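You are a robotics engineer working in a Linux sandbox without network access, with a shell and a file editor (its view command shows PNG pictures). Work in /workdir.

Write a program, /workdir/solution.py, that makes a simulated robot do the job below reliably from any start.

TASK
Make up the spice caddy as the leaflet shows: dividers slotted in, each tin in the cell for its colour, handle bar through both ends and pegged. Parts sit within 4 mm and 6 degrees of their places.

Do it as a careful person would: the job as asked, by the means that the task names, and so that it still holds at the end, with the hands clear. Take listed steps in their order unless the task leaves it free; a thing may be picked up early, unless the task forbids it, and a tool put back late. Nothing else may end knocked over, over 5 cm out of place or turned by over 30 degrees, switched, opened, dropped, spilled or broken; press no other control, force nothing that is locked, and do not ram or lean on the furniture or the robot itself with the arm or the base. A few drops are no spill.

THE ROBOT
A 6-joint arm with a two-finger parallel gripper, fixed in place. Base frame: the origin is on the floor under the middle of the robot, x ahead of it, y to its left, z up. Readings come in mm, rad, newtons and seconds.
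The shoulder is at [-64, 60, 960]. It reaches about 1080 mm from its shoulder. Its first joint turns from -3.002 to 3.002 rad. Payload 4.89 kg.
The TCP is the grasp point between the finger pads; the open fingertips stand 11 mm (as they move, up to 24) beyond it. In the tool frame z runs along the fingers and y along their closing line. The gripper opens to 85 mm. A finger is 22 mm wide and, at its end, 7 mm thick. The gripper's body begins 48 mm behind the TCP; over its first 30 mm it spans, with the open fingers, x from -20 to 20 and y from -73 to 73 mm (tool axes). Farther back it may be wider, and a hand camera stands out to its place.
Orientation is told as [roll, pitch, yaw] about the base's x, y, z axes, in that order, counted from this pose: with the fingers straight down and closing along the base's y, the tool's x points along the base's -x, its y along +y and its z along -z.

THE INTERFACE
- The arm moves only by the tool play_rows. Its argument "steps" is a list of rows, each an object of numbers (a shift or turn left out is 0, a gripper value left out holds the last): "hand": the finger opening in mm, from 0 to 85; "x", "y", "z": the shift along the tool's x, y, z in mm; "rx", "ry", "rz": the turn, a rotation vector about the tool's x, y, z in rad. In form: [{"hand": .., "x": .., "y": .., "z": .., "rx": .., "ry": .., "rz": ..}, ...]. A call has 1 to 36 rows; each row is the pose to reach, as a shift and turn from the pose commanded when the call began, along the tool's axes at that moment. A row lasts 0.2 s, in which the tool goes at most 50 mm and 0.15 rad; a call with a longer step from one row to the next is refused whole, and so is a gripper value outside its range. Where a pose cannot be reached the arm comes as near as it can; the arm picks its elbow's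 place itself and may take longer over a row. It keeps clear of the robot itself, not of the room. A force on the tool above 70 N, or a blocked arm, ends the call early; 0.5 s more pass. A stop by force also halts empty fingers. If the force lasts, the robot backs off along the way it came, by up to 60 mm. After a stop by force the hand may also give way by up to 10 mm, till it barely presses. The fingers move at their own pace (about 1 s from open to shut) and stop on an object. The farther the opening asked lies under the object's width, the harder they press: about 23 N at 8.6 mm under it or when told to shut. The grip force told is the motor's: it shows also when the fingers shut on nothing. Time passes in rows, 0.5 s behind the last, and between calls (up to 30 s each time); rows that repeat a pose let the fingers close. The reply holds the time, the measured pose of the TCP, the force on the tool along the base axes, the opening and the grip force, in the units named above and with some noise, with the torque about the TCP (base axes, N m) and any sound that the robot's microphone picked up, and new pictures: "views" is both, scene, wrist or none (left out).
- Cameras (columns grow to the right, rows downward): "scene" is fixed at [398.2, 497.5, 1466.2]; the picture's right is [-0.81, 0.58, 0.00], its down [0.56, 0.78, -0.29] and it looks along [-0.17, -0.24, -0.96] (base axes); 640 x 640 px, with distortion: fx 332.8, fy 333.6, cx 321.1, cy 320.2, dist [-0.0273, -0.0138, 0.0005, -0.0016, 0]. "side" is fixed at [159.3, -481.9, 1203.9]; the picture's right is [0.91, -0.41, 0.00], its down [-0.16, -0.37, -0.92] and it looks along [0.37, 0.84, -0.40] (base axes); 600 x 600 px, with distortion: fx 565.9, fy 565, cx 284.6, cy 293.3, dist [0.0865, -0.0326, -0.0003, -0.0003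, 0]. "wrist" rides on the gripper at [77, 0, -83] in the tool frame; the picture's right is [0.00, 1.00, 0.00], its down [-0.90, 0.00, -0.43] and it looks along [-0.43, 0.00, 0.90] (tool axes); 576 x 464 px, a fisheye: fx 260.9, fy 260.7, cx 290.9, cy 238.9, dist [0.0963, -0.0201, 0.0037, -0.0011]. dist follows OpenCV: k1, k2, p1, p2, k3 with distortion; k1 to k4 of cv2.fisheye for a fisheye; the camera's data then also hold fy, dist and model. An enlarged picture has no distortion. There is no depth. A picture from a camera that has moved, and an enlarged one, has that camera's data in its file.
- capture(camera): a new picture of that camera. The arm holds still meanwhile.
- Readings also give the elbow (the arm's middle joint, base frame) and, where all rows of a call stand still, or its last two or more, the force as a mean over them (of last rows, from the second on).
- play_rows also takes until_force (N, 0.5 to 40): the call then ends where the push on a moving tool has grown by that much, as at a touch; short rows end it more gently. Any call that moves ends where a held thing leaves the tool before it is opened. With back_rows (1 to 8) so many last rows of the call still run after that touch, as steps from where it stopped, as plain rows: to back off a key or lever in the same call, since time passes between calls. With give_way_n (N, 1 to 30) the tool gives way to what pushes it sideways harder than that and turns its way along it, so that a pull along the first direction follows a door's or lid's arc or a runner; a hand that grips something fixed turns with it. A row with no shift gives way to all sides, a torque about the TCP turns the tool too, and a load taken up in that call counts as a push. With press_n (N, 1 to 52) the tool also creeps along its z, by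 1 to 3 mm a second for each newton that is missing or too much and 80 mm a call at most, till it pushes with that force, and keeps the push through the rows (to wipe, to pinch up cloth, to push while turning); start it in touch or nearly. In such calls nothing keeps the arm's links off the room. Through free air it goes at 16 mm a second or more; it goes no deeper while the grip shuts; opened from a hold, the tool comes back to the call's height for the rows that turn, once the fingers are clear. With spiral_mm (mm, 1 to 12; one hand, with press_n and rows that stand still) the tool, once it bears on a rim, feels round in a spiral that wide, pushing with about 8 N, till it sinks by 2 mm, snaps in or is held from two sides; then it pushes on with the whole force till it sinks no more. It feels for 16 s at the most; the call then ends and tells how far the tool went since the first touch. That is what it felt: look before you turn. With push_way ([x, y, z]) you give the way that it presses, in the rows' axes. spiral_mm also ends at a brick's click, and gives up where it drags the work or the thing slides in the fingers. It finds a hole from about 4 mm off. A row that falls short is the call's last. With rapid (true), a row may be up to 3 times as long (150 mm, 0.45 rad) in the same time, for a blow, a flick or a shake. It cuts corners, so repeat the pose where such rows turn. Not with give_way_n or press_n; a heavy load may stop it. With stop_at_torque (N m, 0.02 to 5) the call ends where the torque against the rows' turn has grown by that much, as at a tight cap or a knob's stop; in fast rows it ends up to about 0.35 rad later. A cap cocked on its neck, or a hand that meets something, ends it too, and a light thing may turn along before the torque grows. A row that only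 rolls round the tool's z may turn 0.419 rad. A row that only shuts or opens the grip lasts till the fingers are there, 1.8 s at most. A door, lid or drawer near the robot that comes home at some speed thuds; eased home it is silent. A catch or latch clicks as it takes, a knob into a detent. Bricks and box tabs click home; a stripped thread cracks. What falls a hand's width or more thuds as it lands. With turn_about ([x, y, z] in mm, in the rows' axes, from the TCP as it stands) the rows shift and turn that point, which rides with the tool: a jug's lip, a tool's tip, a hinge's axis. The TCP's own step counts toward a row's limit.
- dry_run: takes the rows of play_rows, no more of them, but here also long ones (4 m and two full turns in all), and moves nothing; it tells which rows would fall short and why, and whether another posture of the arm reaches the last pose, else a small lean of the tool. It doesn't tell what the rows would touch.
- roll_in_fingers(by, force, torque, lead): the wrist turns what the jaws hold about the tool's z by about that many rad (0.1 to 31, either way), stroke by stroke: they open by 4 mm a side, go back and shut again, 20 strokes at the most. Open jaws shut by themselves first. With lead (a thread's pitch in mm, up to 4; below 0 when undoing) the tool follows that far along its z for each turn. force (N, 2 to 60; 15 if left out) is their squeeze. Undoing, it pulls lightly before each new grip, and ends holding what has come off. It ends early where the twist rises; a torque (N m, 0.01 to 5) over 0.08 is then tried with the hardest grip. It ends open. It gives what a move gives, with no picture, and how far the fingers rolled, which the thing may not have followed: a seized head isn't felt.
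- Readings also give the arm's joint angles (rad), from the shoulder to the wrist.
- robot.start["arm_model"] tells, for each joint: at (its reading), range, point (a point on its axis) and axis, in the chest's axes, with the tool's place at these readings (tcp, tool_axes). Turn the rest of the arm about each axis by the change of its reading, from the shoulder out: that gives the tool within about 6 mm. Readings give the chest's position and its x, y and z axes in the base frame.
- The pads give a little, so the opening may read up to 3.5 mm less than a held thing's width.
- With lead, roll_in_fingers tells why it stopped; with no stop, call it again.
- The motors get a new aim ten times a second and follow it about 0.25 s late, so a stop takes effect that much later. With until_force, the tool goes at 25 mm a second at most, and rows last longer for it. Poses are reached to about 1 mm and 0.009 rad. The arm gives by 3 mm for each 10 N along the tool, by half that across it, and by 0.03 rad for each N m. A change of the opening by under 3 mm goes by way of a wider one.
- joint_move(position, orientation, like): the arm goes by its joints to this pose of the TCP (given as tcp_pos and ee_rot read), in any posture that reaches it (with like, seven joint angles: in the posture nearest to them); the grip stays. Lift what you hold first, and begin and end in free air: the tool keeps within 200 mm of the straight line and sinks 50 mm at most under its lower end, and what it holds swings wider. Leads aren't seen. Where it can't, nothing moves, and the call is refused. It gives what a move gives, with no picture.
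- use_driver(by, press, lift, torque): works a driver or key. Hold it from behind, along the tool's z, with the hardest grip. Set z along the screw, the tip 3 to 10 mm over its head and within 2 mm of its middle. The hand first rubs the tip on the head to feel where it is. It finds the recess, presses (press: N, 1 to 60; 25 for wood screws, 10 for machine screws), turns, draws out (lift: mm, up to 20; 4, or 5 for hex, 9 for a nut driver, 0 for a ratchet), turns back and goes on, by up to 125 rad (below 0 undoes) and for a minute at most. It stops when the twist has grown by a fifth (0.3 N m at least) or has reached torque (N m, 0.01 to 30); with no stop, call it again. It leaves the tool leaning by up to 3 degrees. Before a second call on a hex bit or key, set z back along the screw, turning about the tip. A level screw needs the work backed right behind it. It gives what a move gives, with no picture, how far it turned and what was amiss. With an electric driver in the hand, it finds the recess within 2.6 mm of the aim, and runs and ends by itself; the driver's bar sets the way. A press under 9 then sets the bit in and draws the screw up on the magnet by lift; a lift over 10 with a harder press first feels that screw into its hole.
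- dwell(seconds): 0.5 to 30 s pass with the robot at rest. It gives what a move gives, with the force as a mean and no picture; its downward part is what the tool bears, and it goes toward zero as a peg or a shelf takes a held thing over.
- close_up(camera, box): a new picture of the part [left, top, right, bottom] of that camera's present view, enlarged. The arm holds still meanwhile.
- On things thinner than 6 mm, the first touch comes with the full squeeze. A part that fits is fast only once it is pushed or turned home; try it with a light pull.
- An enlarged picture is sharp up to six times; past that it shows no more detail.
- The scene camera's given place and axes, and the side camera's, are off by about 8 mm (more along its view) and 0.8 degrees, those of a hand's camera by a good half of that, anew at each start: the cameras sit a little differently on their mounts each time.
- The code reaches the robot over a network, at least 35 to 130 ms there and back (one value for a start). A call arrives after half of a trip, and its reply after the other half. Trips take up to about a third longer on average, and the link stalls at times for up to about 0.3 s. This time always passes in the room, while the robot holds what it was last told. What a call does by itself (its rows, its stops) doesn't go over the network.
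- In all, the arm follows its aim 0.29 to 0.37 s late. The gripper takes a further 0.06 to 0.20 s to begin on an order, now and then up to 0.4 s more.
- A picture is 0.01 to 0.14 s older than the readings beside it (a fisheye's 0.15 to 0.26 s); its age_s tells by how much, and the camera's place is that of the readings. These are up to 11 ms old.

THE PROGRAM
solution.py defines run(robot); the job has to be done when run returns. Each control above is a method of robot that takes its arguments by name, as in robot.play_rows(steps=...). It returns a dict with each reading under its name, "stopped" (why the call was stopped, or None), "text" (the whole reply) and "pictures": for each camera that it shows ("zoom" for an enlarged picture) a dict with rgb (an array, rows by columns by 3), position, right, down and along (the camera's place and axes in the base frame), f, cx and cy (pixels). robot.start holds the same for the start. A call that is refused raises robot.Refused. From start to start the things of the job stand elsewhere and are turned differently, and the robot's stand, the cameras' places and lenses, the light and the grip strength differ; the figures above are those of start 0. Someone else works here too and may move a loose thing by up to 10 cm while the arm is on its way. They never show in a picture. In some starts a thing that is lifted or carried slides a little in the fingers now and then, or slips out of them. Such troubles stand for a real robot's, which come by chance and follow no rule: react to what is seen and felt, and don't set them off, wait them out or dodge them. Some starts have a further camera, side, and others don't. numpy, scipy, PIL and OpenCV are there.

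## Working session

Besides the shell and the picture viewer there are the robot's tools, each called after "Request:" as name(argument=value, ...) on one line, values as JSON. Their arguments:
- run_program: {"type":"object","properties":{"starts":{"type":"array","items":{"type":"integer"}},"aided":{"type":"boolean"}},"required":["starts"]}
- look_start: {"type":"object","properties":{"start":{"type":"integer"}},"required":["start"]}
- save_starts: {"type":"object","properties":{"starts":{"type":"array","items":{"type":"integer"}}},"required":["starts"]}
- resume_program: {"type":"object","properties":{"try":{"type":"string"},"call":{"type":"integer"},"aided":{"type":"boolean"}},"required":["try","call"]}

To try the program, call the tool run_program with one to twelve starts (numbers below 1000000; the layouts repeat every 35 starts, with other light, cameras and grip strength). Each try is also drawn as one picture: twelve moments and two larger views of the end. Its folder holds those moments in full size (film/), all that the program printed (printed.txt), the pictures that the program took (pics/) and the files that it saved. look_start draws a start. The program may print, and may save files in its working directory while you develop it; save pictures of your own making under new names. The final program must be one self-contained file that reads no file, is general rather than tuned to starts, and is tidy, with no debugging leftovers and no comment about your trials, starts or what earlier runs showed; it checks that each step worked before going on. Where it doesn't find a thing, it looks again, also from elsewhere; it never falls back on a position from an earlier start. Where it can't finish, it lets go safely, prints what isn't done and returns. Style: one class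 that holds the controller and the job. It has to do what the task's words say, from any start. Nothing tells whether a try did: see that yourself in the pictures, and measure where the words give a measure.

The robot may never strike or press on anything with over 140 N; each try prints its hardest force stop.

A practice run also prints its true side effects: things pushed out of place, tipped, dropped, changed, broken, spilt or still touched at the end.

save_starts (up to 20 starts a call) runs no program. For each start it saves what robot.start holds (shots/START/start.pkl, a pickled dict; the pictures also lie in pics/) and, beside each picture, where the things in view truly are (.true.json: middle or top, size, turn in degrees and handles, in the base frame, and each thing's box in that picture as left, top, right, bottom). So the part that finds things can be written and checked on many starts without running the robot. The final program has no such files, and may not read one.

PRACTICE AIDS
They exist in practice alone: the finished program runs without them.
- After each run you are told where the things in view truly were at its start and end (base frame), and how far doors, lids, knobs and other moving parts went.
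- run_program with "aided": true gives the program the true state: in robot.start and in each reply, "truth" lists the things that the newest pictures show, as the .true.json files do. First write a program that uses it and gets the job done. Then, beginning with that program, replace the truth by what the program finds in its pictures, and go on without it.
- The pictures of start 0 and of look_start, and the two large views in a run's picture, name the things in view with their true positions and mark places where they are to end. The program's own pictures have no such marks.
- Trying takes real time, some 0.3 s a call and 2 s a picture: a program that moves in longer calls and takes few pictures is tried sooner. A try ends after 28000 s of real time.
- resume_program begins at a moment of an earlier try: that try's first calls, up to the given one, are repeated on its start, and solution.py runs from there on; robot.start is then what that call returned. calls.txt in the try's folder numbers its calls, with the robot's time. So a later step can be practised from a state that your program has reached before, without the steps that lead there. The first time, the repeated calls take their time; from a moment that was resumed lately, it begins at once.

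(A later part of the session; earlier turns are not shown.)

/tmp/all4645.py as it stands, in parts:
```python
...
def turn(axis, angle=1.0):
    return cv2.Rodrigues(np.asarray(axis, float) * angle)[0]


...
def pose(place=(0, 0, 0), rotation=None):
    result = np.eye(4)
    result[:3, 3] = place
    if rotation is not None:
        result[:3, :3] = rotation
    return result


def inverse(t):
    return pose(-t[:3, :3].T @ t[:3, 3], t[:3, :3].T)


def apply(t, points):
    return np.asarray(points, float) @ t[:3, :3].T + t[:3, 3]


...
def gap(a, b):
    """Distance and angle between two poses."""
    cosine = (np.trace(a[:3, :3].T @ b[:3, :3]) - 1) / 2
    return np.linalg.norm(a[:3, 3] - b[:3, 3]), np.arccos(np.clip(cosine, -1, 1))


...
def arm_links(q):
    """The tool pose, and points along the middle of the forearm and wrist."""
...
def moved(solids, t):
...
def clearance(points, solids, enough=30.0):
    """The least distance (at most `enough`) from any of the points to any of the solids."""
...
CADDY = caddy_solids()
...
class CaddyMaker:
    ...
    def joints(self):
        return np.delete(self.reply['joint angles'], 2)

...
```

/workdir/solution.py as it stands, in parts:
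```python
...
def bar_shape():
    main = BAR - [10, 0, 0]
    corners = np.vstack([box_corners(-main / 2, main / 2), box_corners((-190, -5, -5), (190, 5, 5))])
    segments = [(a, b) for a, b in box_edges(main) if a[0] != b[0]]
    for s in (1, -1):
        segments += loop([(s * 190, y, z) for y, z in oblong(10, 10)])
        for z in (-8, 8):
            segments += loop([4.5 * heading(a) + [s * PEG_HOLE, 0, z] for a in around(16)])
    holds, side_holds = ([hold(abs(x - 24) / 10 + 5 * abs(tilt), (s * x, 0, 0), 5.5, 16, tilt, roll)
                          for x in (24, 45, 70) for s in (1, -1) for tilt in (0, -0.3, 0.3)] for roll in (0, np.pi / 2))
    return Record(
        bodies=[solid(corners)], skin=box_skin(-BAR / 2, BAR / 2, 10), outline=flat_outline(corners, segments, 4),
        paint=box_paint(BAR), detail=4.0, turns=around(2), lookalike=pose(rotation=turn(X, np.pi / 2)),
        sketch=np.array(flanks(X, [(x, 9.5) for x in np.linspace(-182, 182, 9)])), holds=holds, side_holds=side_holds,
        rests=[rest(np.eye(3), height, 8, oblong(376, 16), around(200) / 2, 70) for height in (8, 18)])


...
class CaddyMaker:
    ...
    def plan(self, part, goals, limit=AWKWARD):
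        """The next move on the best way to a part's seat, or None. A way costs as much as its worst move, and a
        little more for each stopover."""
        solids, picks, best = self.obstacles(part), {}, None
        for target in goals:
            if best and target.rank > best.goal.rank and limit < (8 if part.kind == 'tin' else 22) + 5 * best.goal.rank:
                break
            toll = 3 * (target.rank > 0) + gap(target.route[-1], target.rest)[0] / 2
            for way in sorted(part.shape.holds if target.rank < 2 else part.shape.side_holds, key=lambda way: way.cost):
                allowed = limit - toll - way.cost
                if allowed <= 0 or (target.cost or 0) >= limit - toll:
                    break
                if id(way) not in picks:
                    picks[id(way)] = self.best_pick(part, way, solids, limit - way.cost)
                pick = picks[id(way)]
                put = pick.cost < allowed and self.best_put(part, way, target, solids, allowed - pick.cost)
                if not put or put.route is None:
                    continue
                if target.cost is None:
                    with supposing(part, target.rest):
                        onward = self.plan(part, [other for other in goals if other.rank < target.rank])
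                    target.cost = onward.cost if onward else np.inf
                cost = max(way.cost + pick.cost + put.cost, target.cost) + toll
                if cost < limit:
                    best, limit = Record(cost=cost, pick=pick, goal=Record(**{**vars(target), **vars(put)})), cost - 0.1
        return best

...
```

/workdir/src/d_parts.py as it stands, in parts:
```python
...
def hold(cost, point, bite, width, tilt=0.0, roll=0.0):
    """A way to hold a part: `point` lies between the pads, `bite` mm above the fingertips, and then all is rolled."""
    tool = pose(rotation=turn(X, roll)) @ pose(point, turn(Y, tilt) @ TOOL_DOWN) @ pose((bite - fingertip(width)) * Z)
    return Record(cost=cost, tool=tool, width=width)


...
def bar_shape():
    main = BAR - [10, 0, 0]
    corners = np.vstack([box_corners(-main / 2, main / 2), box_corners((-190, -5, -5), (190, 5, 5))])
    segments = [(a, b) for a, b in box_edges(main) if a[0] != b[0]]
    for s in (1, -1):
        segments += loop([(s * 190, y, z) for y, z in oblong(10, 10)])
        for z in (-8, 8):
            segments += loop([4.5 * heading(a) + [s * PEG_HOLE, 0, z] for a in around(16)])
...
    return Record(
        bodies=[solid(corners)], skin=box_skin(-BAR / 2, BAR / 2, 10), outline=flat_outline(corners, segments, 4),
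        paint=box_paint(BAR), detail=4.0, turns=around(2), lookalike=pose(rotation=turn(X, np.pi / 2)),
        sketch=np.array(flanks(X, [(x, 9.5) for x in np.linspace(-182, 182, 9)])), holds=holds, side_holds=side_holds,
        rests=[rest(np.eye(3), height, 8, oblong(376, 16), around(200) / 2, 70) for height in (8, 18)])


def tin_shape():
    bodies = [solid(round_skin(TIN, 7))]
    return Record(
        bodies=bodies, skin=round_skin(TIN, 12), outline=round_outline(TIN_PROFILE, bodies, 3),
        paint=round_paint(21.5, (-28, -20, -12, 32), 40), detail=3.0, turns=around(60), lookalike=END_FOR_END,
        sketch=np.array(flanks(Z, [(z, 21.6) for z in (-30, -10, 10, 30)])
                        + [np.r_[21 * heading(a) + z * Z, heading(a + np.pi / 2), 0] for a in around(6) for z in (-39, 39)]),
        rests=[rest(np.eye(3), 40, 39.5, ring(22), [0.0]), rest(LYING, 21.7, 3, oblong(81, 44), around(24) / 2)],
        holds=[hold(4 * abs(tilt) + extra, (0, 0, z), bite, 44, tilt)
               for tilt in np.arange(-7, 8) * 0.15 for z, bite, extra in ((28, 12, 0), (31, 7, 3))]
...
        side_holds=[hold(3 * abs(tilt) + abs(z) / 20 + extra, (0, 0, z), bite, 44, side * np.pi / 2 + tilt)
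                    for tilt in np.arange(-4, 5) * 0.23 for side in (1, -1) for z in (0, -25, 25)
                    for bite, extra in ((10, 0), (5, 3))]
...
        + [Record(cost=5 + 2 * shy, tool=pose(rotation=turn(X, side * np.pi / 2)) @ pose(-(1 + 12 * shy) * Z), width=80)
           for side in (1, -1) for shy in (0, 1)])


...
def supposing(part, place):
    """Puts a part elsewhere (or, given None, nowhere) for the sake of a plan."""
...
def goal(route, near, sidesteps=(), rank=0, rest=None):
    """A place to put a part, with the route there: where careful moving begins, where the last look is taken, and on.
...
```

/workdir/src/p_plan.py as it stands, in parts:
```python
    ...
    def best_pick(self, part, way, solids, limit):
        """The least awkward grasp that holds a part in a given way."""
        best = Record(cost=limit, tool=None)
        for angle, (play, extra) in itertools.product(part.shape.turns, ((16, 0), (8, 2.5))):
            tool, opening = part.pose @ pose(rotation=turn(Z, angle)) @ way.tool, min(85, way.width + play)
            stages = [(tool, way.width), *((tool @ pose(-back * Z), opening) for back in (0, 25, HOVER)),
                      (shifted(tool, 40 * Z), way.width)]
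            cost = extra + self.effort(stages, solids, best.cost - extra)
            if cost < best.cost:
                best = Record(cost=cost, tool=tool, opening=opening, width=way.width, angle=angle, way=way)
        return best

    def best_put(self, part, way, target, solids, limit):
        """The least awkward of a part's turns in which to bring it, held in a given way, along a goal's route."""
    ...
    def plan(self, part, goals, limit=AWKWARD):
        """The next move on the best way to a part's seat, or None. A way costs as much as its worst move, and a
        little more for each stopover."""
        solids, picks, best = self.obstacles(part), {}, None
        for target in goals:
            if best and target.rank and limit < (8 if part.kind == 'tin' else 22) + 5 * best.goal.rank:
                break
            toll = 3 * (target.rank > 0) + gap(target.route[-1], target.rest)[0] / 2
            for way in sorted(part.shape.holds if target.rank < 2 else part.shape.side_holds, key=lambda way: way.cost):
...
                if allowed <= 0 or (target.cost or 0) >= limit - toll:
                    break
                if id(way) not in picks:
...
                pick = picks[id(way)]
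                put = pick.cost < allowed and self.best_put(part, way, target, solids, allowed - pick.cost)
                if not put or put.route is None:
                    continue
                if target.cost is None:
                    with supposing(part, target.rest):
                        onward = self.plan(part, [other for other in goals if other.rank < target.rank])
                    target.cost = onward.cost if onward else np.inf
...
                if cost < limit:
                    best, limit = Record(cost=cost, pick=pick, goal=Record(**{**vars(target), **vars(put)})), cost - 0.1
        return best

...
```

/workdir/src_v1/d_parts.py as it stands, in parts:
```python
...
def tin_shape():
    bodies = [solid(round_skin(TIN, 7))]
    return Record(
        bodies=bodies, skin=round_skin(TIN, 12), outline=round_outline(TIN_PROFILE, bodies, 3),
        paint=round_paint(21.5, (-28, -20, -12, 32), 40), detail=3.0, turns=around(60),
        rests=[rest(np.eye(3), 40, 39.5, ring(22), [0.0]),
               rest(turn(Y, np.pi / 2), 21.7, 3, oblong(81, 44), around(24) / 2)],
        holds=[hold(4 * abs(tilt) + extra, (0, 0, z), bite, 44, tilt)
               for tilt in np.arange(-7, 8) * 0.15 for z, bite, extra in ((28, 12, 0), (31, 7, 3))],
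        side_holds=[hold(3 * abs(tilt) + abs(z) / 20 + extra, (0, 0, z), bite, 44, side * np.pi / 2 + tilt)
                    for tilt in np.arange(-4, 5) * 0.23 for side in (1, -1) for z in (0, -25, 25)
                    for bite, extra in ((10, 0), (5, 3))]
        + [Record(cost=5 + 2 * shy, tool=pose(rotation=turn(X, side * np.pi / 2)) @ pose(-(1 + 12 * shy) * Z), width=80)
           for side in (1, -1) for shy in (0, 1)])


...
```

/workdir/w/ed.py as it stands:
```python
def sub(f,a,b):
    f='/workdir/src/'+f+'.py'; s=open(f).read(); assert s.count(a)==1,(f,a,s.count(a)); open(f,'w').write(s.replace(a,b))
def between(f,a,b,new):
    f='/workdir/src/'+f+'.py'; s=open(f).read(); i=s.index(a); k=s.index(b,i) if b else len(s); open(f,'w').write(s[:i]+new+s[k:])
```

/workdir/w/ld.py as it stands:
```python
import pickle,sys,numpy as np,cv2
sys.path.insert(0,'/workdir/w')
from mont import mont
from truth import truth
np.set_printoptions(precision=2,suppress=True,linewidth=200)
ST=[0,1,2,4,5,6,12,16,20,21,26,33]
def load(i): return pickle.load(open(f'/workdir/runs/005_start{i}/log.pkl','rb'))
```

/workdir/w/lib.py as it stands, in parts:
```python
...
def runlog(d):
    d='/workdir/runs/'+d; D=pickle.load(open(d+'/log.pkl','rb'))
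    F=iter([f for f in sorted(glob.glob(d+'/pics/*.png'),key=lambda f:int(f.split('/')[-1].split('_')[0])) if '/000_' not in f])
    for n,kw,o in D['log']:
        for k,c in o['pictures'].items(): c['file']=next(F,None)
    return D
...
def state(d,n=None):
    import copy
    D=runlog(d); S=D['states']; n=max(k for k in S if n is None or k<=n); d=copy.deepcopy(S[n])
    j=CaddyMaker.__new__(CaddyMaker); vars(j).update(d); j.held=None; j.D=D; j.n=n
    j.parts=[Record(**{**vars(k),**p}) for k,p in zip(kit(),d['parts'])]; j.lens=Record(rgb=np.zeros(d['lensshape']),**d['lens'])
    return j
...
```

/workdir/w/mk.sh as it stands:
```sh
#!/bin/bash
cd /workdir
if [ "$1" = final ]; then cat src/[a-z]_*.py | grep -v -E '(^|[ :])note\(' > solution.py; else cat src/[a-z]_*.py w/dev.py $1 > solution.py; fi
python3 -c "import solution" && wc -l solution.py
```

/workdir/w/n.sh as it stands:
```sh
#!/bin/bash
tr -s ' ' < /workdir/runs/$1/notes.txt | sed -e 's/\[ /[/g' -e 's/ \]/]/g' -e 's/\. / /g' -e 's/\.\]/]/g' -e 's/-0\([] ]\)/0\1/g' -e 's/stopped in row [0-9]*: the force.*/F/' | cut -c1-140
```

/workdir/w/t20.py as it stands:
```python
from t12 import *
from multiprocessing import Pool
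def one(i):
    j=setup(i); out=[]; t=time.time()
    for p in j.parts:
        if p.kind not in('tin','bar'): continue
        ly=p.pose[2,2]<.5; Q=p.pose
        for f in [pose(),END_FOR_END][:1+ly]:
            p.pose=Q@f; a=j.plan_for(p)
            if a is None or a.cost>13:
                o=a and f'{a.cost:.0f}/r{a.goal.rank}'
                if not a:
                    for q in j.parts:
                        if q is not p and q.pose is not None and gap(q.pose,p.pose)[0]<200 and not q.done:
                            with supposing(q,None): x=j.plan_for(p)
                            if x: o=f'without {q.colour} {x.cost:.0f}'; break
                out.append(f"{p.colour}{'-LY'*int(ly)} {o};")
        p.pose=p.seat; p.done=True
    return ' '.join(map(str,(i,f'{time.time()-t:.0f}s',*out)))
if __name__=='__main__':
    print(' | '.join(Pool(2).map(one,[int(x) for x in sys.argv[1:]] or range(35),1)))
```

View /workdir/w/o.png

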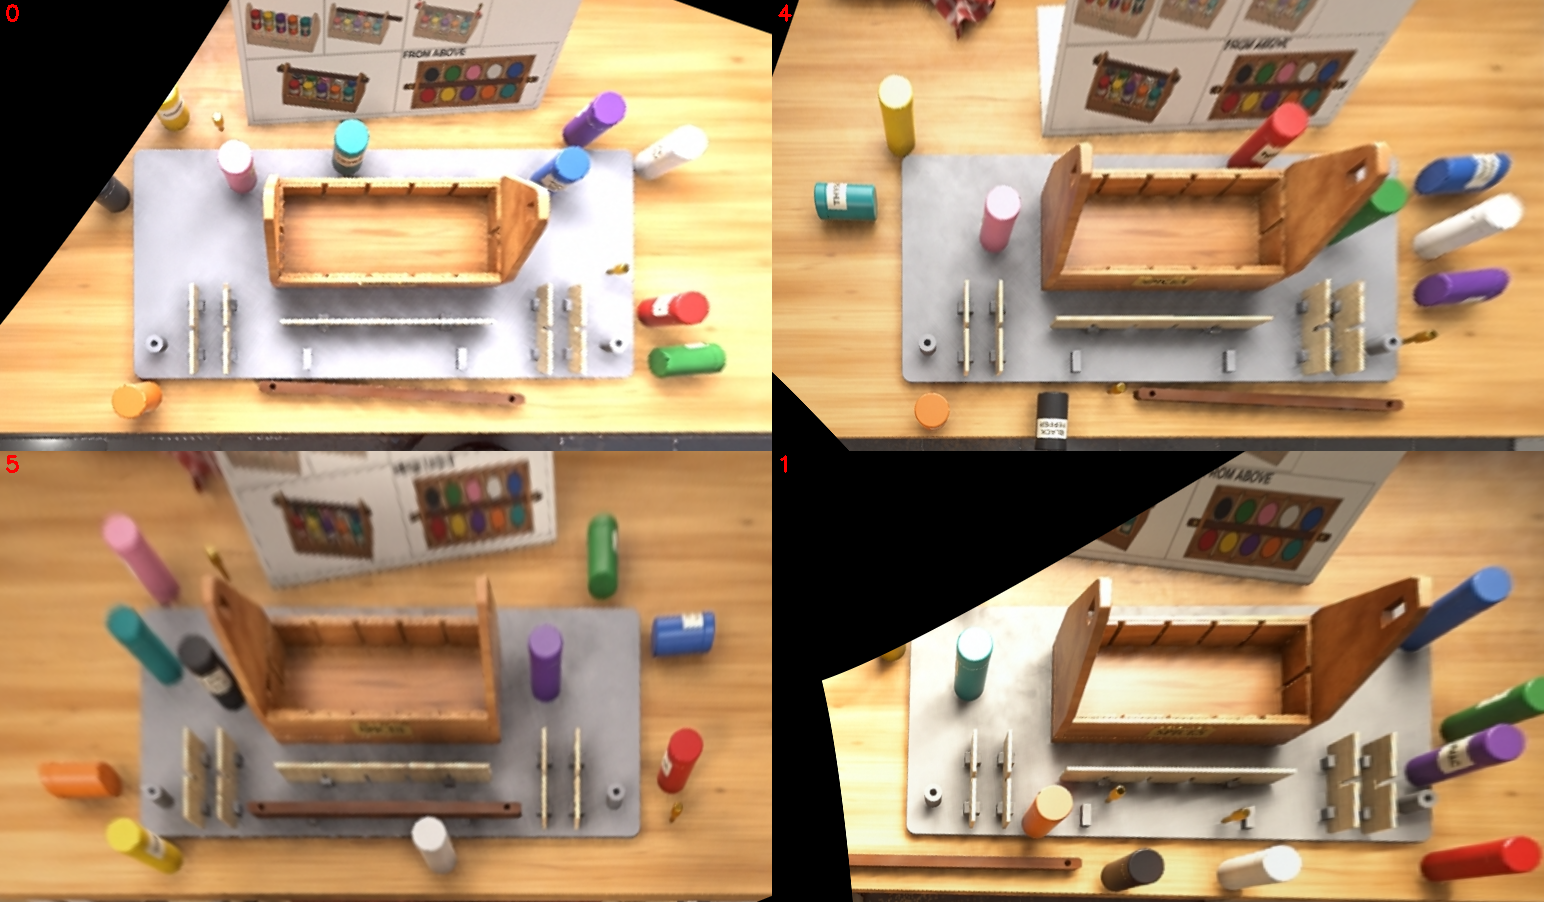

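```bash
cd /workdir/w; cat > e3.py <<'EOF'
from ed import *
sub('d_parts','''    holds, side_holds = ([hold(abs(x - 24) / 10 + 5 * abs(tilt), (s * x, 0, 0), 5.5, 16, tilt, roll)
                          for x in (24, 45, 70) for s in (1, -1) for tilt in (0, -0.3, 0.3)] for roll in (0, np.pi / 2))
''','''    holds, side_holds = ([hold(abs(x - 24) / 10 + 5 * abs(tilt) + extra, (s * x, 0, 0), bite, 16, tilt, roll)
                          for x in (24, 45, 70, 100) for s in (1, -1) for roll in rolls
                          for tilt, bite, extra in ((0, 5.5, 0), (-0.3, 5.5, 0), (0.3, 5.5, 0), (0, 2, 6), (0, -3, 22))]
                         for rolls in ([0], (np.pi / 2, -np.pi / 2)))
''')
sub('d_parts','''((28, 12, 0), (31, 7, 3))],
''','''((28, 12, 0), (31, 7, 3))]
        + [hold(20, (0, 0, 34), 3, 44, side * tilt) for tilt in np.arange(8, 17) * 0.05 for side in (1, -1)],
''')
sub('d_parts','''                    for bite, extra in ((10, 0), (5, 3))]
''','''                    for bite, extra in ((10, 0), (5, 3))]
        + [hold(10, (0, 0, -31 * side * np.sign(tilt)), 5, 44, side * np.pi / 2 + tilt)
           for tilt in np.r_[-9:-2, 3:10] * 0.075 for side in (1, -1)]
''')
sub('p_plan',"if best and target.rank > best.goal.rank and limit <","if best and target.rank and limit <")
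between('p_plan',"                allowed = limit - toll - way.cost","        return best\n\n    def plan_for",'''                grip_cost = way.cost / 2 if target.rank else way.cost
                allowed = limit - toll - grip_cost
                if allowed <= 0 or (target.cost or 0) >= limit - toll:
                    break
                if id(way) not in picks:
                    picks[id(way)] = self.best_pick(part, way, solids, limit - way.cost / 2)
                pick = picks[id(way)]
                put = pick.cost < allowed and self.best_put(part, way, target, solids, allowed - pick.cost)
                if not put or put.route is None:
                    continue
                if target.cost is None:
                    with supposing(part, target.rest):
                        onward = self.plan(part, [other for other in goals if other.rank < target.rank])
                    target.cost = onward.cost if onward else np.inf
                cost = max(grip_cost + pick.cost + put.cost, target.cost) + toll
                if cost < limit:
                    best, limit = Record(cost=cost, pick=pick, goal=Record(**{**vars(target), **vars(put)})), cost - 0.1
''')
EOF
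python3 e3.py; sed -i 's/Pool(4)/Pool(2)/; s/a.cost>16/a.cost>13/' t20.py; time python3 t20.py 0 1 4 5 14 15 16 11
```

```text
0 7s walnut 15/r0; | 1 9s yellow 15/r2; | 4 19s yellow 18/r1; teal-LY 18/r2; teal-LY 18/r2; | 5 26s green-LY 29/r2; blue-LY 18/r2; | 14 11s | 15 9s | 16 15s yellow-LY 16/r2; | 11 11s
real	0m56.085s
user	1m47.374s
sys	0m0.216s
```

```bash
cd /workdir; w/mk.sh; cat w/sm.py
```

```text
1692 solution.py
import sys,re,glob
for d in sorted(glob.glob(f'/workdir/runs/{sys.argv[1]}*')):
    L=open(d+'/notes.txt').read().split('\n'); last={}
    for l in L:
        m=re.match(r'\[\d+\] seated\? (.*?) \[(.*?)\] \[(.*?)\]',l)
        if m: last[m[1]]=(sum(float(x)**2 for x in m[2].split())**.5,sum(float(x)**2 for x in m[3].split())**.5)
    w=sorted(last.items(),key=lambda k:-k[1][0])[:2]
    print(d.split('/')[-1],len(last),'worst',[(k,round(v[0],1)) for k,v in w],'ang',round(max([v[1] for v in last.values()]+[0]),1))
    for l in L:
        if 'TROUBLE' in l: print('   ',l.replace('TROUBLE ','')[:70])
```

Request:
run_program(starts=[2,7,35,38,4,5])

```text
start 2: the program ran to its end; ended at 824 s after 385 calls; force stops 0; side effects: none; picture: runs/018_start2/film.png
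truly, at the start (base frame, mm): short divider middle [530.0, 552.0, 768.0], turned 0.0 degrees; short divider middle [530.0, 598.0, 768.0], turned 0.0 degrees; short divider middle [530.0, 108.0, 768.0], turned 0.0 degrees; short divider middle [530.0, 62.0, 768.0], turned 0.0 degrees; long divider middle [540.0, 330.0, 768.0], turned -90.0 degrees; black spice tin middle [615.0, 662.0, 790.0], turned -107.0 degrees; green spice tin middle [824.0, 9.0, 780.0], turned -150.0 degrees; pink spice tin middle [753.0, 679.0, 790.0], turned 88.0 degrees; white spice tin middle [726.0, -53.0, 780.0], turned 140.0 degrees; blue spice tin middle [840.0, 51.0, 761.0], turned 71.0 degrees; red spice tin middle [578.0, -23.0, 790.0], turned 11.0 degrees; yellow spice tin middle [407.0, 489.0, 780.0], turned -55.0 degrees; purple spice tin middle [644.0, -74.0, 780.0], turned 17.0 degrees; orange spice tin middle [482.0, 739.0, 780.0], turned -165.0 degrees; teal spice tin middle [835.0, 583.0, 780.0], turned -16.0 degrees; handle bar middle [488.0, 330.0, 768.0], turned -90.0 degrees
truly, at the end (base frame, mm): short divider middle [660.0, 359.0, 786.0], turned 0.0 degrees; short divider middle [660.0, 418.0, 786.0], turned 0.0 degrees; short divider middle [660.0, 301.0, 786.0], turned 0.0 degrees; short divider middle [660.0, 243.0, 786.0], turned -180.0 degrees; long divider middle [660.0, 330.0, 786.0], turned -90.0 degrees; black spice tin middle [690.0, 447.0, 808.0], turned 139.0 degrees; green spice tin middle [690.0, 387.0, 808.0], turned -90.0 degrees; pink spice tin middle [691.0, 331.0, 808.0], turned 100.0 degrees; white spice tin middle [691.0, 273.0, 808.0], turned -155.0 degrees; blue spice tin middle [690.0, 214.0, 808.0], turned 19.0 degrees; red spice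 tin middle [630.0, 446.0, 808.0], turned 92.0 degrees; yellow spice tin middle [631.0, 388.0, 808.0], turned -50.0 degrees; purple spice tin middle [631.0, 330.0, 808.0], turned 83.0 degrees; orange spice tin middle [631.0, 272.0, 808.0], turned -170.0 degrees; teal spice tin middle [632.0, 213.0, 808.0], turned -115.0 degrees; handle bar middle [660.0, 331.0, 889.0], turned 90.0 degrees
short divider 2: it slipped out of the fingers
blue tin: it slipped out of the fingers
The caddy is made up.
calls 385 real 865 cpu 88

start 7: the program ran to its end; ended at 745 s after 377 calls; force stops 0; side effects: none; picture: runs/018_start7/film.png
truly, at the start (base frame, mm): short divider middle [430.0, 652.0, 768.0], turned 0.0 degrees; short divider middle [430.0, 698.0, 768.0], turned 0.0 degrees; short divider middle [430.0, 208.0, 768.0], turned 0.0 degrees; short divider middle [430.0, 162.0, 768.0], turned 0.0 degrees; long divider middle [440.0, 430.0, 768.0], turned -90.0 degrees; black spice tin middle [405.0, 824.0, 780.0], turned -18.0 degrees; green spice tin middle [578.0, 165.0, 790.0], turned 126.0 degrees; pink spice tin middle [320.0, 554.0, 780.0], turned 100.0 degrees; white spice tin middle [315.0, 166.0, 780.0], turned 118.0 degrees; blue spice tin middle [665.0, 227.0, 790.0], turned 19.0 degrees; red spice tin middle [683.0, 129.0, 790.0], turned 157.0 degrees; yellow spice tin middle [486.0, 831.0, 780.0], turned 21.0 degrees; purple spice tin middle [446.0, 26.0, 780.0], turned 122.0 degrees; orange spice tin middle [332.0, 483.0, 780.0], turned -6.0 degrees; teal spice tin middle [625.0, 718.0, 790.0], turned 99.0 degrees; handle bar middle [388.0, 430.0, 768.0], turned -90.0 degrees
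truly, at the end (base frame, mm): short divider middle [560.0, 343.0, 786.0], turned 0.0 degrees; short divider middle [560.0, 517.0, 786.0], turned 0.0 degrees; short divider middle [560.0, 401.0, 786.0], turned 0.0 degrees; short divider middle [560.0, 459.0, 786.0], turned 0.0 degrees; long divider middle [560.0, 431.0, 786.0], turned -90.0 degrees; black spice tin middle [590.0, 546.0, 808.0], turned 0.0 degrees; green spice tin middle [591.0, 489.0, 808.0], turned 168.0 degrees; pink spice tin middle [590.0, 430.0, 808.0], turned 94.0 degrees; white spice tin middle [591.0, 372.0, 808.0], turned 160.0 degrees; blue spice tin middle [591.0, 314.0, 808.0], turned 84.0 degrees; red spice tin middle [531.0, 546.0, 808.0], turned 9.0 degrees; yellow spice tin middle [531.0, 489.0, 808.0], turned 10.0 degrees; purple spice tin middle [530.0, 430.0, 808.0], turned -154.0 degrees; orange spice tin middle [531.0, 372.0, 808.0], turned -5.0 degrees; teal spice tin middle [530.0, 314.0, 808.0], turned -3.0 degrees; handle bar middle [560.0, 431.0, 889.0], turned 90.0 degrees
red tin: it slipped out of the fingers
The caddy is made up.
calls 377 real 817 cpu 88

start 35: the program ran to its end; ended at 1115 s after 539 calls; force stops 0; side effects: none; picture: runs/018_start35/film.png
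truly, at the start (base frame, mm): short divider middle [430.0, 602.0, 768.0], turned 0.0 degrees; short divider middle [430.0, 648.0, 768.0], turned 0.0 degrees; short divider middle [430.0, 158.0, 768.0], turned 0.0 degrees; short divider middle [430.0, 112.0, 768.0], turned 0.0 degrees; long divider middle [440.0, 380.0, 768.0], turned -90.0 degrees; black spice tin middle [623.0, 768.0, 780.0], turned 168.0 degrees; green spice tin middle [386.0, -46.0, 761.0], turned 6.0 degrees; pink spice tin middle [647.0, 583.0, 790.0], turned 30.0 degrees; white spice tin middle [670.0, -7.0, 780.0], turned 172.0 degrees; blue spice tin middle [639.0, 150.0, 790.0], turned -97.0 degrees; red spice tin middle [455.0, -11.0, 780.0], turned 133.0 degrees; yellow spice tin middle [741.0, 682.0, 780.0], turned -48.0 degrees; purple spice tin middle [715.0, 97.0, 780.0], turned 94.0 degrees; orange spice tin middle [334.0, 722.0, 780.0], turned -105.0 degrees; teal spice tin middle [673.0, 433.0, 790.0], turned -88.0 degrees; handle bar middle [340.0, 369.0, 748.0], turned 87.0 degrees
truly, at the end (base frame, mm): short divider middle [560.0, 409.0, 786.0], turned 0.0 degrees; short divider middle [560.0, 468.0, 786.0], turned 180.0 degrees; short divider middle [560.0, 351.0, 786.0], turned 0.0 degrees; short divider middle [560.0, 293.0, 786.0], turned 0.0 degrees; long divider middle [560.0, 381.0, 786.0], turned -90.0 degrees; black spice tin middle [590.0, 496.0, 808.0], turned -156.0 degrees; green spice tin middle [591.0, 437.0, 808.0], turned -161.0 degrees; pink spice tin middle [590.0, 380.0, 808.0], turned 66.0 degrees; white spice tin middle [591.0, 322.0, 808.0], turned -128.0 degrees; blue spice tin middle [590.0, 263.0, 808.0], turned -24.0 degrees; red spice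 tin middle [529.0, 496.0, 808.0], turned -143.0 degrees; yellow spice tin middle [530.0, 439.0, 808.0], turned -43.0 degrees; purple spice tin middle [530.0, 380.0, 808.0], turned 53.0 degrees; orange spice tin middle [531.0, 323.0, 808.0], turned -117.0 degrees; teal spice tin middle [530.0, 264.0, 808.0], turned -173.0 degrees; handle bar middle [560.0, 378.0, 889.0], turned -90.0 degrees
blue tin: it is no longer where it was
handle bar: it is not where it was put
handle bar: it is not where it was put
handle bar: it is not where it was put
handle bar: it is not where it was put
handle bar: the fingers met something on their way to it
The caddy is made up.
calls 539 real 1103 cpu 154

start 38: the program ran to its end; ended at 1421 s after 615 calls; force stops 0; side effects: none; picture: runs/018_start38/film.png
truly, at the start (base frame, mm): short divider middle [530.0, 652.0, 768.0], turned 0.0 degrees; short divider middle [530.0, 698.0, 768.0], turned 0.0 degrees; short divider middle [530.0, 208.0, 768.0], turned 0.0 degrees; short divider middle [530.0, 162.0, 768.0], turned 0.0 degrees; long divider middle [540.0, 430.0, 768.0], turned -90.0 degrees; black spice tin middle [772.0, 739.0, 790.0], turned 69.0 degrees; green spice tin middle [639.0, 101.0, 790.0], turned 2.0 degrees; pink spice tin middle [691.0, 835.0, 780.0], turned 69.0 degrees; white spice tin middle [557.0, 103.0, 790.0], turned -18.0 degrees; blue spice tin middle [770.0, 1.0, 761.0], turned -176.0 degrees; red spice tin middle [693.0, 163.0, 790.0], turned -168.0 degrees; yellow spice tin middle [686.0, 641.0, 790.0], turned 102.0 degrees; purple spice tin middle [576.0, 35.0, 780.0], turned 162.0 degrees; orange spice tin middle [437.0, 752.0, 780.0], turned 119.0 degrees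; teal spice tin middle [615.0, 823.0, 780.0], turned -159.0 degrees; handle bar middle [488.0, 430.0, 768.0], turned -90.0 degrees
truly, at the end (base frame, mm): short divider middle [646.0, 406.0, 786.0], turned -5.0 degrees; short divider middle [651.0, 464.0, 786.0], turned -5.0 degrees; short divider middle [641.0, 348.0, 786.0], turned -5.0 degrees; short divider middle [657.0, 522.0, 786.0], turned -5.0 degrees; long divider middle [649.0, 435.0, 786.0], turned -95.0 degrees; black spice tin middle [690.0, 546.0, 808.0], turned 111.0 degrees; green spice tin middle [684.0, 490.0, 808.0], turned 51.0 degrees; pink spice tin middle [679.0, 437.0, 808.0], turned 69.0 degrees; white spice tin middle [543.0, 110.0, 788.0], turned -22.0 degrees; blue spice tin middle [668.0, 315.0, 808.0], turned -162.0 degrees; red spice tin middle [629.0, 553.0, 808.0], turned -113.0 degrees; yellow spice tin middle [623.0, 496.0, 808.0], turned -54.0 degrees; purple spice tin middle [619.0, 438.0, 808.0], turned -144.0 degrees; orange spice tin middle [614.0, 379.0, 808.0], turned 109.0 degrees; teal spice tin middle [607.0, 322.0, 808.0], turned 88.0 degrees; handle bar middle [488.0, 429.0, 768.0], turned -90.0 degrees
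short divider 2: it slipped out of the fingers
white tin: it slipped out of the fingers
white tin: it was not found
yellow tin: no clear way was found
yellow tin: no clear way was found
yellow tin: the fingers did not close on it
white tin: it was not found
Stopped: a tin could not be fitted
Not in place: white tin, handle bar, right peg, left peg
calls 615 real 1540 cpu 485

start 4: the program ran to its end; ended at 653 s after 306 calls; force stops 0; side effects: none; picture: runs/018_start4/film.png
truly, at the start (base frame, mm): short divider middle [580.0, 552.0, 768.0], turned 0.0 degrees; short divider middle [580.0, 598.0, 768.0], turned 0.0 degrees; short divider middle [580.0, 108.0, 768.0], turned 0.0 degrees; short divider middle [580.0, 62.0, 768.0], turned 0.0 degrees; long divider middle [590.0, 330.0, 768.0], turned -90.0 degrees; black spice tin middle [451.0, 476.0, 761.0], turned 87.0 degrees; green spice tin middle [727.0, 75.0, 790.0], turned 127.0 degrees; pink spice tin middle [718.0, 556.0, 790.0], turned 128.0 degrees; white spice tin middle [713.0, -83.0, 780.0], turned -20.0 degrees; blue spice tin middle [801.0, -105.0, 761.0], turned -176.0 degrees; red spice tin middle [821.0, 198.0, 790.0], turned -68.0 degrees; yellow spice tin middle [865.0, 691.0, 780.0], turned 75.0 degrees; purple spice tin middle [641.0, -102.0, 762.0], turned 5.0 degrees; orange spice tin middle [462.0, 645.0, 780.0], turned -32.0 degrees; teal spice tin middle [763.0, 766.0, 761.0], turned -1.0 degrees; handle bar middle [484.0, 160.0, 748.0], turned 87.0 degrees
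truly, at the end (base frame, mm): short divider middle [703.0, 362.0, 786.0], turned -3.0 degrees; short divider middle [707.0, 421.0, 786.0], turned -4.0 degrees; short divider middle [700.0, 305.0, 786.0], turned -3.0 degrees; short divider middle [697.0, 247.0, 786.0], turned -3.0 degrees; long divider middle [702.0, 334.0, 786.0], turned -93.0 degrees; black spice tin middle [739.0, 448.0, 808.0], turned 20.0 degrees; green spice tin middle [736.0, 390.0, 808.0], turned 178.0 degrees; pink spice tin middle [733.0, 332.0, 808.0], turned 124.0 degrees; white spice tin middle [729.0, 273.0, 808.0], turned 42.0 degrees; blue spice tin middle [725.0, 215.0, 808.0], turned -161.0 degrees; red spice tin middle [680.0, 451.0, 808.0], turned -5.0 degrees; yellow spice tin middle [676.0, 393.0, 808.0], turned 78.0 degrees; purple spice tin middle [673.0, 336.0, 808.0], turned 81.0 degrees; orange spice tin middle [670.0, 278.0, 808.0], turned -130.0 degrees; teal spice tin middle [766.0, 770.0, 761.0], turned 7.0 degrees; handle bar middle [484.0, 160.0, 748.0], turned 87.0 degrees
yellow tin: it slipped out of the fingers
teal tin: the fingers did not close on it
teal tin: no way to take it was found
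teal tin: no way to take it was found
Stopped: a tin could not be fitted
Not in place: teal tin, handle bar, right peg, left peg
calls 306 real 699 cpu 99

start 5: the program ran to its end; ended at 860 s after 402 calls; force stops 0; side effects: none; picture: runs/018_start5/film.png
truly, at the start (base frame, mm): short divider middle [630.0, -48.0, 768.0], turned 0.0 degrees; short divider middle [630.0, -2.0, 768.0], turned 0.0 degrees; short divider middle [630.0, -492.0, 768.0], turned 0.0 degrees; short divider middle [630.0, -538.0, 768.0], turned 0.0 degrees; long divider middle [640.0, -270.0, 768.0], turned -90.0 degrees; black spice tin middle [760.0, -44.0, 790.0], turned -82.0 degrees; green spice tin middle [949.0, -574.0, 761.0], turned 87.0 degrees; pink spice tin middle [924.0, 61.0, 780.0], turned -177.0 degrees; white spice tin middle [530.0, -343.0, 780.0], turned 107.0 degrees; blue spice tin middle [840.0, -686.0, 762.0], turned -176.0 degrees; red spice tin middle [647.0, -677.0, 780.0], turned 164.0 degrees; yellow spice tin middle [529.0, 55.0, 780.0], turned 24.0 degrees; purple spice tin middle [773.0, -494.0, 790.0], turned 99.0 degrees; orange spice tin middle [633.0, 162.0, 762.0], turned -178.0 degrees; teal spice tin middle [797.0, 48.0, 790.0], turned 129.0 degrees; handle bar middle [588.0, -270.0, 768.0], turned -90.0 degrees
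truly, at the end (base frame, mm): short divider middle [760.0, -240.0, 786.0], turned 0.0 degrees; short divider middle [761.0, -182.0, 786.0], turned 0.0 degrees; short divider middle [760.0, -299.0, 786.0], turned 0.0 degrees; short divider middle [760.0, -357.0, 786.0], turned 0.0 degrees; long divider middle [761.0, -269.0, 786.0], turned -90.0 degrees; black spice tin middle [790.0, -153.0, 808.0], turned -106.0 degrees; green spice tin middle [791.0, -212.0, 808.0], turned 77.0 degrees; pink spice tin middle [790.0, -269.0, 808.0], turned 136.0 degrees; white spice tin middle [790.0, -328.0, 808.0], turned 106.0 degrees; blue spice tin middle [791.0, -387.0, 808.0], turned 132.0 degrees; red spice tin middle [731.0, -154.0, 808.0], turned -76.0 degrees; yellow spice tin middle [730.0, -213.0, 808.0], turned -13.0 degrees; purple spice tin middle [730.0, -269.0, 808.0], turned -172.0 degrees; orange spice tin middle [732.0, -328.0, 808.0], turned 127.0 degrees; teal spice tin middle [730.0, -386.0, 808.0], turned 75.0 degrees; handle bar middle [760.0, -269.0, 889.0], turned 90.0 degrees
right peg: it slipped out of the fingers
The caddy is made up.
calls 402 real 908 cpu 124
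```

```bash
cd /workdir/w; ./n.sh 018_start35 | grep -v -E 'loose|in hand' | awk '/plan handle bar/{f=1} f' | grep -v caddy | cut -c1-110 | head -60
```

```text
[319] plan handle bar 20.9 hold [24 22.3 0 -1570.8 0 0] 24 to 2 [-172 0 18]
[321] measure handle bar [0.2 0 0] [0.8 0 0.9] 0.95 1
[323] grasp handle bar [0 -0.2 -0.4 -3.2 -1.7 2.2] 16.0 [0.2 0.9 0.3]
[328] guide [0.1 -0.5 0.4 -1.4 1.7 2.7] [-0.9 0.7 -0.5] True
[330] guide [-0.9 -1 -1.3 -6.7 0 1.1] [0.7 -0.1 0.5] False
[333] measure handle bar [0.5 0 0.1] [3.3 -1.6 -7.6] 0.14 1
[337] measure handle bar [0.7 1 5.8] [10.4 39.6 -48] 0.13 3
[337] lose handle bar it is not where it was put
[337] TROUBLE handle bar it is not where it was put
[343] found handle bar [-221.8 14.1 -1.6] [1 0 0] 0.87 0.15 1
[343] plan handle bar 18.9 hold [24 -22.3 0 1570.8 0 0] 24 to 2 [-172 0 18]
[345] measure handle bar [0 0 -0.2] [0.1 0 0] 0.95 1
[347] grasp handle bar [0 -0.6 -0.3 5.8 2.9 0.3] 16.1 [-0.3 -1 0.6]
[352] guide [0 0.7 -0.1 2.7 -4.7 -4] [-0.9 -0.8 -0.9] True
[354] guide [-0.5 1.1 -1.4 8.4 3.5 -0.8] [1.2 1.6 3.6] True
[357] measure handle bar [4 0 0.5] [2.1 -1.3 -0.7] 0.18 1
[361] measure handle bar [1.7 6 6.5] [-53.9 -8.2 -49.3] 0.1 3
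[361] lose handle bar it is not where it was put
[361] TROUBLE handle bar it is not where it was put
[367] found handle bar [-220.1 -24.2 -1.2] [1 0 0] 0.8 0.13 1
[367] plan handle bar 20.4 hold [24 22.3 0 -1570.8 0 0] 24 to 2 [-172 0 18]
[369] measure handle bar [-0.1 -0.1 -0.3] [0.3 0 0] 0.95 1
[371] grasp handle bar [-0.3 0.3 0.5 0.7 1.8 3.8] 16.1 [-0.9 0.6 0.6]
[375] guide [-0.2 0.2 0.1 2.9 1.1 -2] [0.3 0.5 -0.7] True
[377] guide [-0.1 -1.4 -1.3 -3.4 -0.2 -0.8] [0.6 0.7 2.5] True
[380] measure handle bar [6.7 0 0.9] [16.8 -0.7 -24.3] 0.19 1
[384] measure handle bar [0.3 4.5 6.3] [-11.1 59.5 -46.7] 0.12 3
[384] lose handle bar it is not where it was put
[384] TROUBLE handle bar it is not where it was put
[390] found handle bar [-220.8 23.5 -1.3] [1 0 0] 0.88 0.15 1
[390] plan handle bar 19.5 hold [24 22.3 0 -1570.8 0 0] 24 to 2 [-172 0 18]
[392] measure handle bar [0 0 -0.2] [-0.2 0 0.2] 0.95 1
[394] grasp handle bar [0.2 0.3 -0.2 0.6 2.1 -3.4] 15.9 [0.5 -0.4 0.2]
[399] guide [0.7 -0.1 -0.3 -3.9 1.2 1.2] [0.1 -1.4 -1.1] True
[401] guide [-0.9 -0.9 -0.8 -7.4 0.1 2] [0.6 0.6 0.8] False
[404] measure handle bar [0.3 0 0.1] [0.2 -0.7 -6.3] 0.14 1
[408] measure handle bar [-1.6 -3.6 7.4] [13.8 45.6 -34.1] 0.11 3
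[408] lose handle bar it is not where it was put
[408] TROUBLE handle bar it is not where it was put
[414] found handle bar [-224.6 -0.9 -1.9] [1 0 0] 0.9 0.14 2
[414] plan handle bar 17.5 hold [24 -22.3 0 1570.8 0 0] 32 to 2 [-172 0 18]
[416] measure handle bar [0 0 -0.2] [0 0 0.5] 0.95 1
[418] grasp handle bar [-0.2 -0.3 -0.7 1.3 1.5 -3.1] 15.9 [-0.8 0.4 1.5]
[423] guide [-0.1 0 0.4 -1.7 0.4 -2.4] [-0.4 -0.6 -0.4] True
[425] guide [-0.3 1.1 -1.1 4.9 2.6 -3.1] [0.5 0.4 2.8] True
[428] measure handle bar [-1.4 -0.1 -0.1] [-14.5 -1.8 50.9] 0.23 1
[432] measure handle bar [4.8 1.9 5.6] [0 49.5 -12.8] 0.62 3
[432] plan handle bar 1.4 hold [24 0 18.8 0 0 0] 32 to 0 [1 -152.7 140]
[434] measure handle bar [0.1 2 0] [0 0 -1.5] 0.49 1
[437] lose handle bar the fingers met something on their way to it
[437] TROUBLE handle bar the fingers met something on their way to it
[443] found handle bar [-183.5 0.3 18.8] [0 0 1] 0.92 0.07 1
[443] plan handle bar 1.4 hold [24 0 18.8 0 0 0] 32 to 0 [0 -152.7 140.3]
[445] measure handle bar [0.1 0.6 -0.2] [0.1 0 0.2] 0.95 1
[447] grasp handle bar [-0.1 0.2 0.4 1.4 -0.6 -0.1] 16.0 [0.3 0 0]
[453] guide [0 -0.5 -0.7 -3.9 3.9 0.6] [0.3 0 -0.2] True
[456] guide [0.7 0 -0.9 -2 4.4 -2.7] [0.3 -0.5 -4] False
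[459] measure handle bar [0.4 -0.6 -0.1] [3 -0.1 -4] 0.91 1
[459] draw 153.57463441819064 0.07020610604016009
[461] measure handle bar [0 -0.6 -0.1] [-0.3 0 0.2] 0.87 1
```

```bash
cd /workdir/w; ./n.sh 018_start38 | awk '/plan/{f=1} f' | grep -E 'caddy|TROUBLE|plan|lose|found|TAKEN|SLID' | cut -c1-100 | awk '/caddy/{k=int($3==""?0:substr($3,2))" "int($8/5); if(k==last) next; last=k} {print}' | head -70
```

```text
[51] plan short divider 1 7.3 hold [-24.6 0 18.5 0 -840 0] 21 to 0 [0 -87 36]
[59] caddy [0.6 -0.4 -0.5 0 0 1.3] 0.76
[66] plan short divider 2 0.1 hold [0 0 23.3 0 0 0] 21 to 0 [0.7 -29.5 35.6]
[73] lose short divider 2 it slipped out of the fingers
[73] TROUBLE short divider 2 it slipped out of the fingers
[79] found short divider 2 [-128.8 222.8 18.7] [0 0 1] 0.92 0.09 1
[79] plan short divider 2 0.1 hold [0 0 23.3 0 0 0] 21 to 0 [0.1 -29.2 36.1]
[94] plan short divider 3 0.1 hold [0 0 23.3 0 0 0] 21 to 0 [0.3 28.9 36]
[109] plan short divider 4 8.9 hold [-23.2 0 19.9 0 -700 0] 21 to 0 [-0.1 87.2 35.5]
[117] caddy [1.1 0.2 -0.6 0 0 4] 0.76
[124] plan long divider 0.2 hold [0 0 23.3 0 0 0] 21 to 0 [1.5 0.3 35.5]
[139] plan black tin 3.7 hold [5.6 0 36.2 0 600 0] 60 to 0 [31.9 116.4 58]
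[148] caddy [0.2 0.6 0 0 0 -12.3] 0.9
[151] caddy [-0.6 0.8 0.1 0 0 -15.7] 0.89
[155] plan green tin 0.0 hold [0 0 38 0 0 0] 60 to 0 [30.3 58.3 58.1]
[163] caddy [0.9 0.3 -0.4 0 0 -3.2] 0.68
[166] caddy [1.2 0.4 -0.5 0 0 -3.3] 0.68
[170] plan pink tin 6.8 hold [-5.6 0 36.2 0 -600 0] 60 to 0 [31.2 0.3 57.5]
[177] loose [-0.8 -0.5 -0.4 0.1 15.9 -0.4] 0.77 TAKEN 
[178] caddy [-4 4.9 -0.2 0 0 -50.6] 0.52
[181] caddy [-9.4 10.1 -0.1 0 0 -93.9] 0.67
[186] plan white tin 0.0 hold [0 0 38 0 0 0] 60 to 0 [15.1 -50.5 57.9]
[194] lose white tin it slipped out of the fingers
[194] TROUBLE white tin it slipped out of the fingers
[200] caddy [-10.1 5.7 0.2 0 0 -94] 0.86
[218] caddy [-11.9 5.7 -0.1 0 0 -86.6] 0.86
[224] caddy [-11 5.7 -0.1 0 0 -92.3] 0.91
[248] caddy [-10.4 5.7 0.4 0 0 -93.5] 0.85
[296] TROUBLE white tin it was not found
[296] plan blue tin 3.4 hold [-4.3 0 37 0 -450 0] 60 to 0 [8.8 -112.6 58.1]
[313] plan red tin 3.5 hold [0 0 38 0 0 0] 60 to 0 [-29.9 124.5 57.5]
[321] caddy [-9.9 5.8 -0.1 0 0 -93] 0.79
[324] caddy [-10.2 5.7 -0.1 0 0 -93.7] 0.81
[328] plan yellow tin 2.7 hold [0 0 38 0 0 0] 60 to 0 [-34.7 66.2 57.9]
[375] caddy [-11 4.8 0 0 0 -84] 0.84
[375] TROUBLE yellow tin no clear way was found
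[375] plan yellow tin 1.4 hold [0 0 38 0 0 0] 60 to 0 [-36 65.1 58]
[422] caddy [-9 3.7 0.6 0 0 -69.2] 0.75
[422] TROUBLE yellow tin no clear way was found
[422] plan yellow tin 1.1 hold [0 0 38 0 0 0] 60 to 0 [-34.9 63.6 58.6]
[428] lose yellow tin the fingers did not close on it
[428] TROUBLE yellow tin the fingers did not close on it
[434] caddy [-11.1 4.9 0.2 0 0 -88.1] 0.81
[434] found yellow tin [91.8 244.5 40.2] [0 0 1] 0.86 0.23 1
[434] plan yellow tin 3.1 hold [-2.9 0 37.5 0 -300 0] 60 to 0 [-35.9 65.3 58.2]
[441] loose [-0.8 -0.4 -0.7 1.5 12.3 -1.9] 0.77 TAKEN 
[442] caddy [-10.8 4.9 -0.5 0 0 -88.6] 0.85
[454] caddy [-11.2 4.5 -0.1 0 0 -87.9] 0.9
[454] plan purple tin 0.0 hold [0 0 38 0 0 0] 60 to 0 [-41.1 7.1 57.9]
[462] caddy [-11 4.4 -0.6 0 0 -91.1] 0.69
[465] caddy [-10.9 4.5 -1 0 0 -89.5] 0.71
[469] plan orange tin 0.0 hold [0 0 38 0 0 0] 60 to 0 [-46 -50.6 57]
[477] caddy [-10.8 4.2 -0.7 0 0 -91] 0.71
[484] plan teal tin 6.9 hold [-4.3 0 37 0 -450 0] 60 to 1 [0 -260 40]
[491] loose [-1.2 0 -0.6 -0.3 23.7 0.6] 0.74 TAKEN 
[497] plan teal tin 3.9 hold [0 0 38 0 0 0] 60 to 0 [-51.2 -108.5 57.2]
[505] caddy [-12.4 5.3 0 0 0 -86.1] 0.51
[508] caddy [-11.7 4.8 -0.1 0 0 -90.8] 0.74
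[518] caddy [-11.3 4.6 0.3 0 0 -89.9] 0.85
[614] TROUBLE white tin it was not found
```

```bash
cd /workdir/w; ./n.sh 018_start4 | awk '/plan yellow/{f=1} f' | grep -E 'caddy|TROUBLE|plan|lose|found|TAKEN|SLID|grasp' | cut -c1-100 | awk '/caddy/{k=int($3==""?0:substr($3,2))" "int($8/5); if(k==last) next; last=k} {print}' | head -40
```

```text
[216] plan yellow tin 17.7 hold [-11.5 0 49.1 0 -650 0] 60 to 1 [-160 -20 40]
[220] grasp yellow tin [0.5 0.2 0.3 -1.4 2.8 -0.9] 44.4 [0.3 -0.3 1]
[223] lose yellow tin it slipped out of the fingers
[223] TROUBLE yellow tin it slipped out of the fingers
[229] found yellow tin [155 360.1 29.6] [0 0 1] 0.85 0.08 1
[229] plan yellow tin 18.1 hold [-11.5 0 49.1 0 -650 0] 60 to 1 [-160 -20 40]
[233] grasp yellow tin [0.3 -0.3 -0.6 -0.9 1.5 -3.2] 44.1 [-0.2 -1.2 0.4]
[247] caddy [0.7 -0.9 -0.1 0 0 0.4] 0.7
[247] plan yellow tin 0.0 hold [0 0 38 0 0 0] 60 to 0 [-29.3 57.1 57.9]
[251] grasp yellow tin [-0.4 0.3 -0.4 -0.7 5 -0.9] 43.3 [-0.5 0 0]
[262] plan purple tin 4.5 hold [-4.3 0 37 0 -450 0] 60 to 0 [-30 0.3 57.5]
[266] grasp purple tin [0.6 -0.5 -0.1 -0.7 1.9 -0.4] 44.0 [-1 -0.1 0]
[278] plan orange tin 0.1 hold [0 0 38 0 0 0] 60 to 0 [-30 -57.7 57.8]
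[282] grasp orange tin [0.6 -0.1 0 -2.1 -5 -2.2] 43.2 [1.9 -0.7 1.1]
[285] loose [0.7 0.1 4.1 -0.3 -0.6 0] 0.82 SLID
[293] plan teal tin 17.2 hold [-15.8 0 -37.2 0 -1945.8 0] 60 to 2 [-160 -20 21.7]
[297] grasp teal tin [-7.9 -6.8 -15.9 18.4 -13.5 -2.5] 34.8 [-1 0.7 7.2]
[299] lose teal tin the fingers did not close on it
[299] TROUBLE teal tin the fingers did not close on it
[305] found teal tin [55.5 439.5 12.2] [-0.1 1 0] 0.9 0.17 1
[305] TROUBLE teal tin no way to take it was found
[305] TROUBLE teal tin no way to take it was found
```

```bash
cd /workdir/w; cat > t22.py <<'EOF'
from lib import *
def path(j,n0,n1):
    L=j.D['log']; prev=[x[2] for x in L[:n0] if 'tcp_pos' in x[2]][-1]
    for n in range(n0,n1):
        nm,kw,o=L[n]
        if nm!='play_rows': continue
        j.reply=prev; t0=j.tool
        yield n+1,[t0@pose([r.get(k,0) for k in 'xyz'],turn([r.get(k,0) for k in ('rx','ry','rz')])) for r in kw['steps']],o
        prev=o
def near(j,q):
    sp=apply(inverse(j.work)@j.base,arm_links(q)[1]); S=moved(CADDY,j.caddy); d=[clearance(p[None],S,200) for p in sp]; k=int(np.argmin(d)); return round(d[k],1),k,sp[k].round()
if __name__=='__main__':
 for d in sorted(x.split('/')[-1] for x in glob.glob('../runs/018*')):
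    S=sorted(runlog(d)['states'])
    for a,b in zip(S,S[1:]):
        j=state(d,a); best=[]
        for n,T,o in path(j,a,min(b,a+9)):
            r=[(*near(j,q),i) for i,q in enumerate(map(j.solve,T)) if q is not None]
            if r: j.reply=o; best.append((min(r,key=lambda x:x[0]),n,len(T),round(gap(j.tool,T[-1])[0],1),round(j.joints[2],2)))
        if best:
            m=min(best,key=lambda x:x[0][0])
            if m[0][0]<66: print(d[9:],a,*m[0],'call',*m[1:])
EOF
python3 t22.py
```

```text
38 139 62.3 20 [-51. 135. 210.] 10 call 143 11 1.5 0.49
38 170 52.1 13 [-29. 151. 212.] 10 call 173 11 12.3 0.17
4 216 51.7 17 [ 13. 150. 214.] 10 call 219 11 0.9 0.14
4 229 53.0 17 [ 13. 149. 215.] 10 call 232 11 0.9 0.18
4 293 47.1 13 [  1. 155. 209.] 10 call 296 11 17.9 0.24
```

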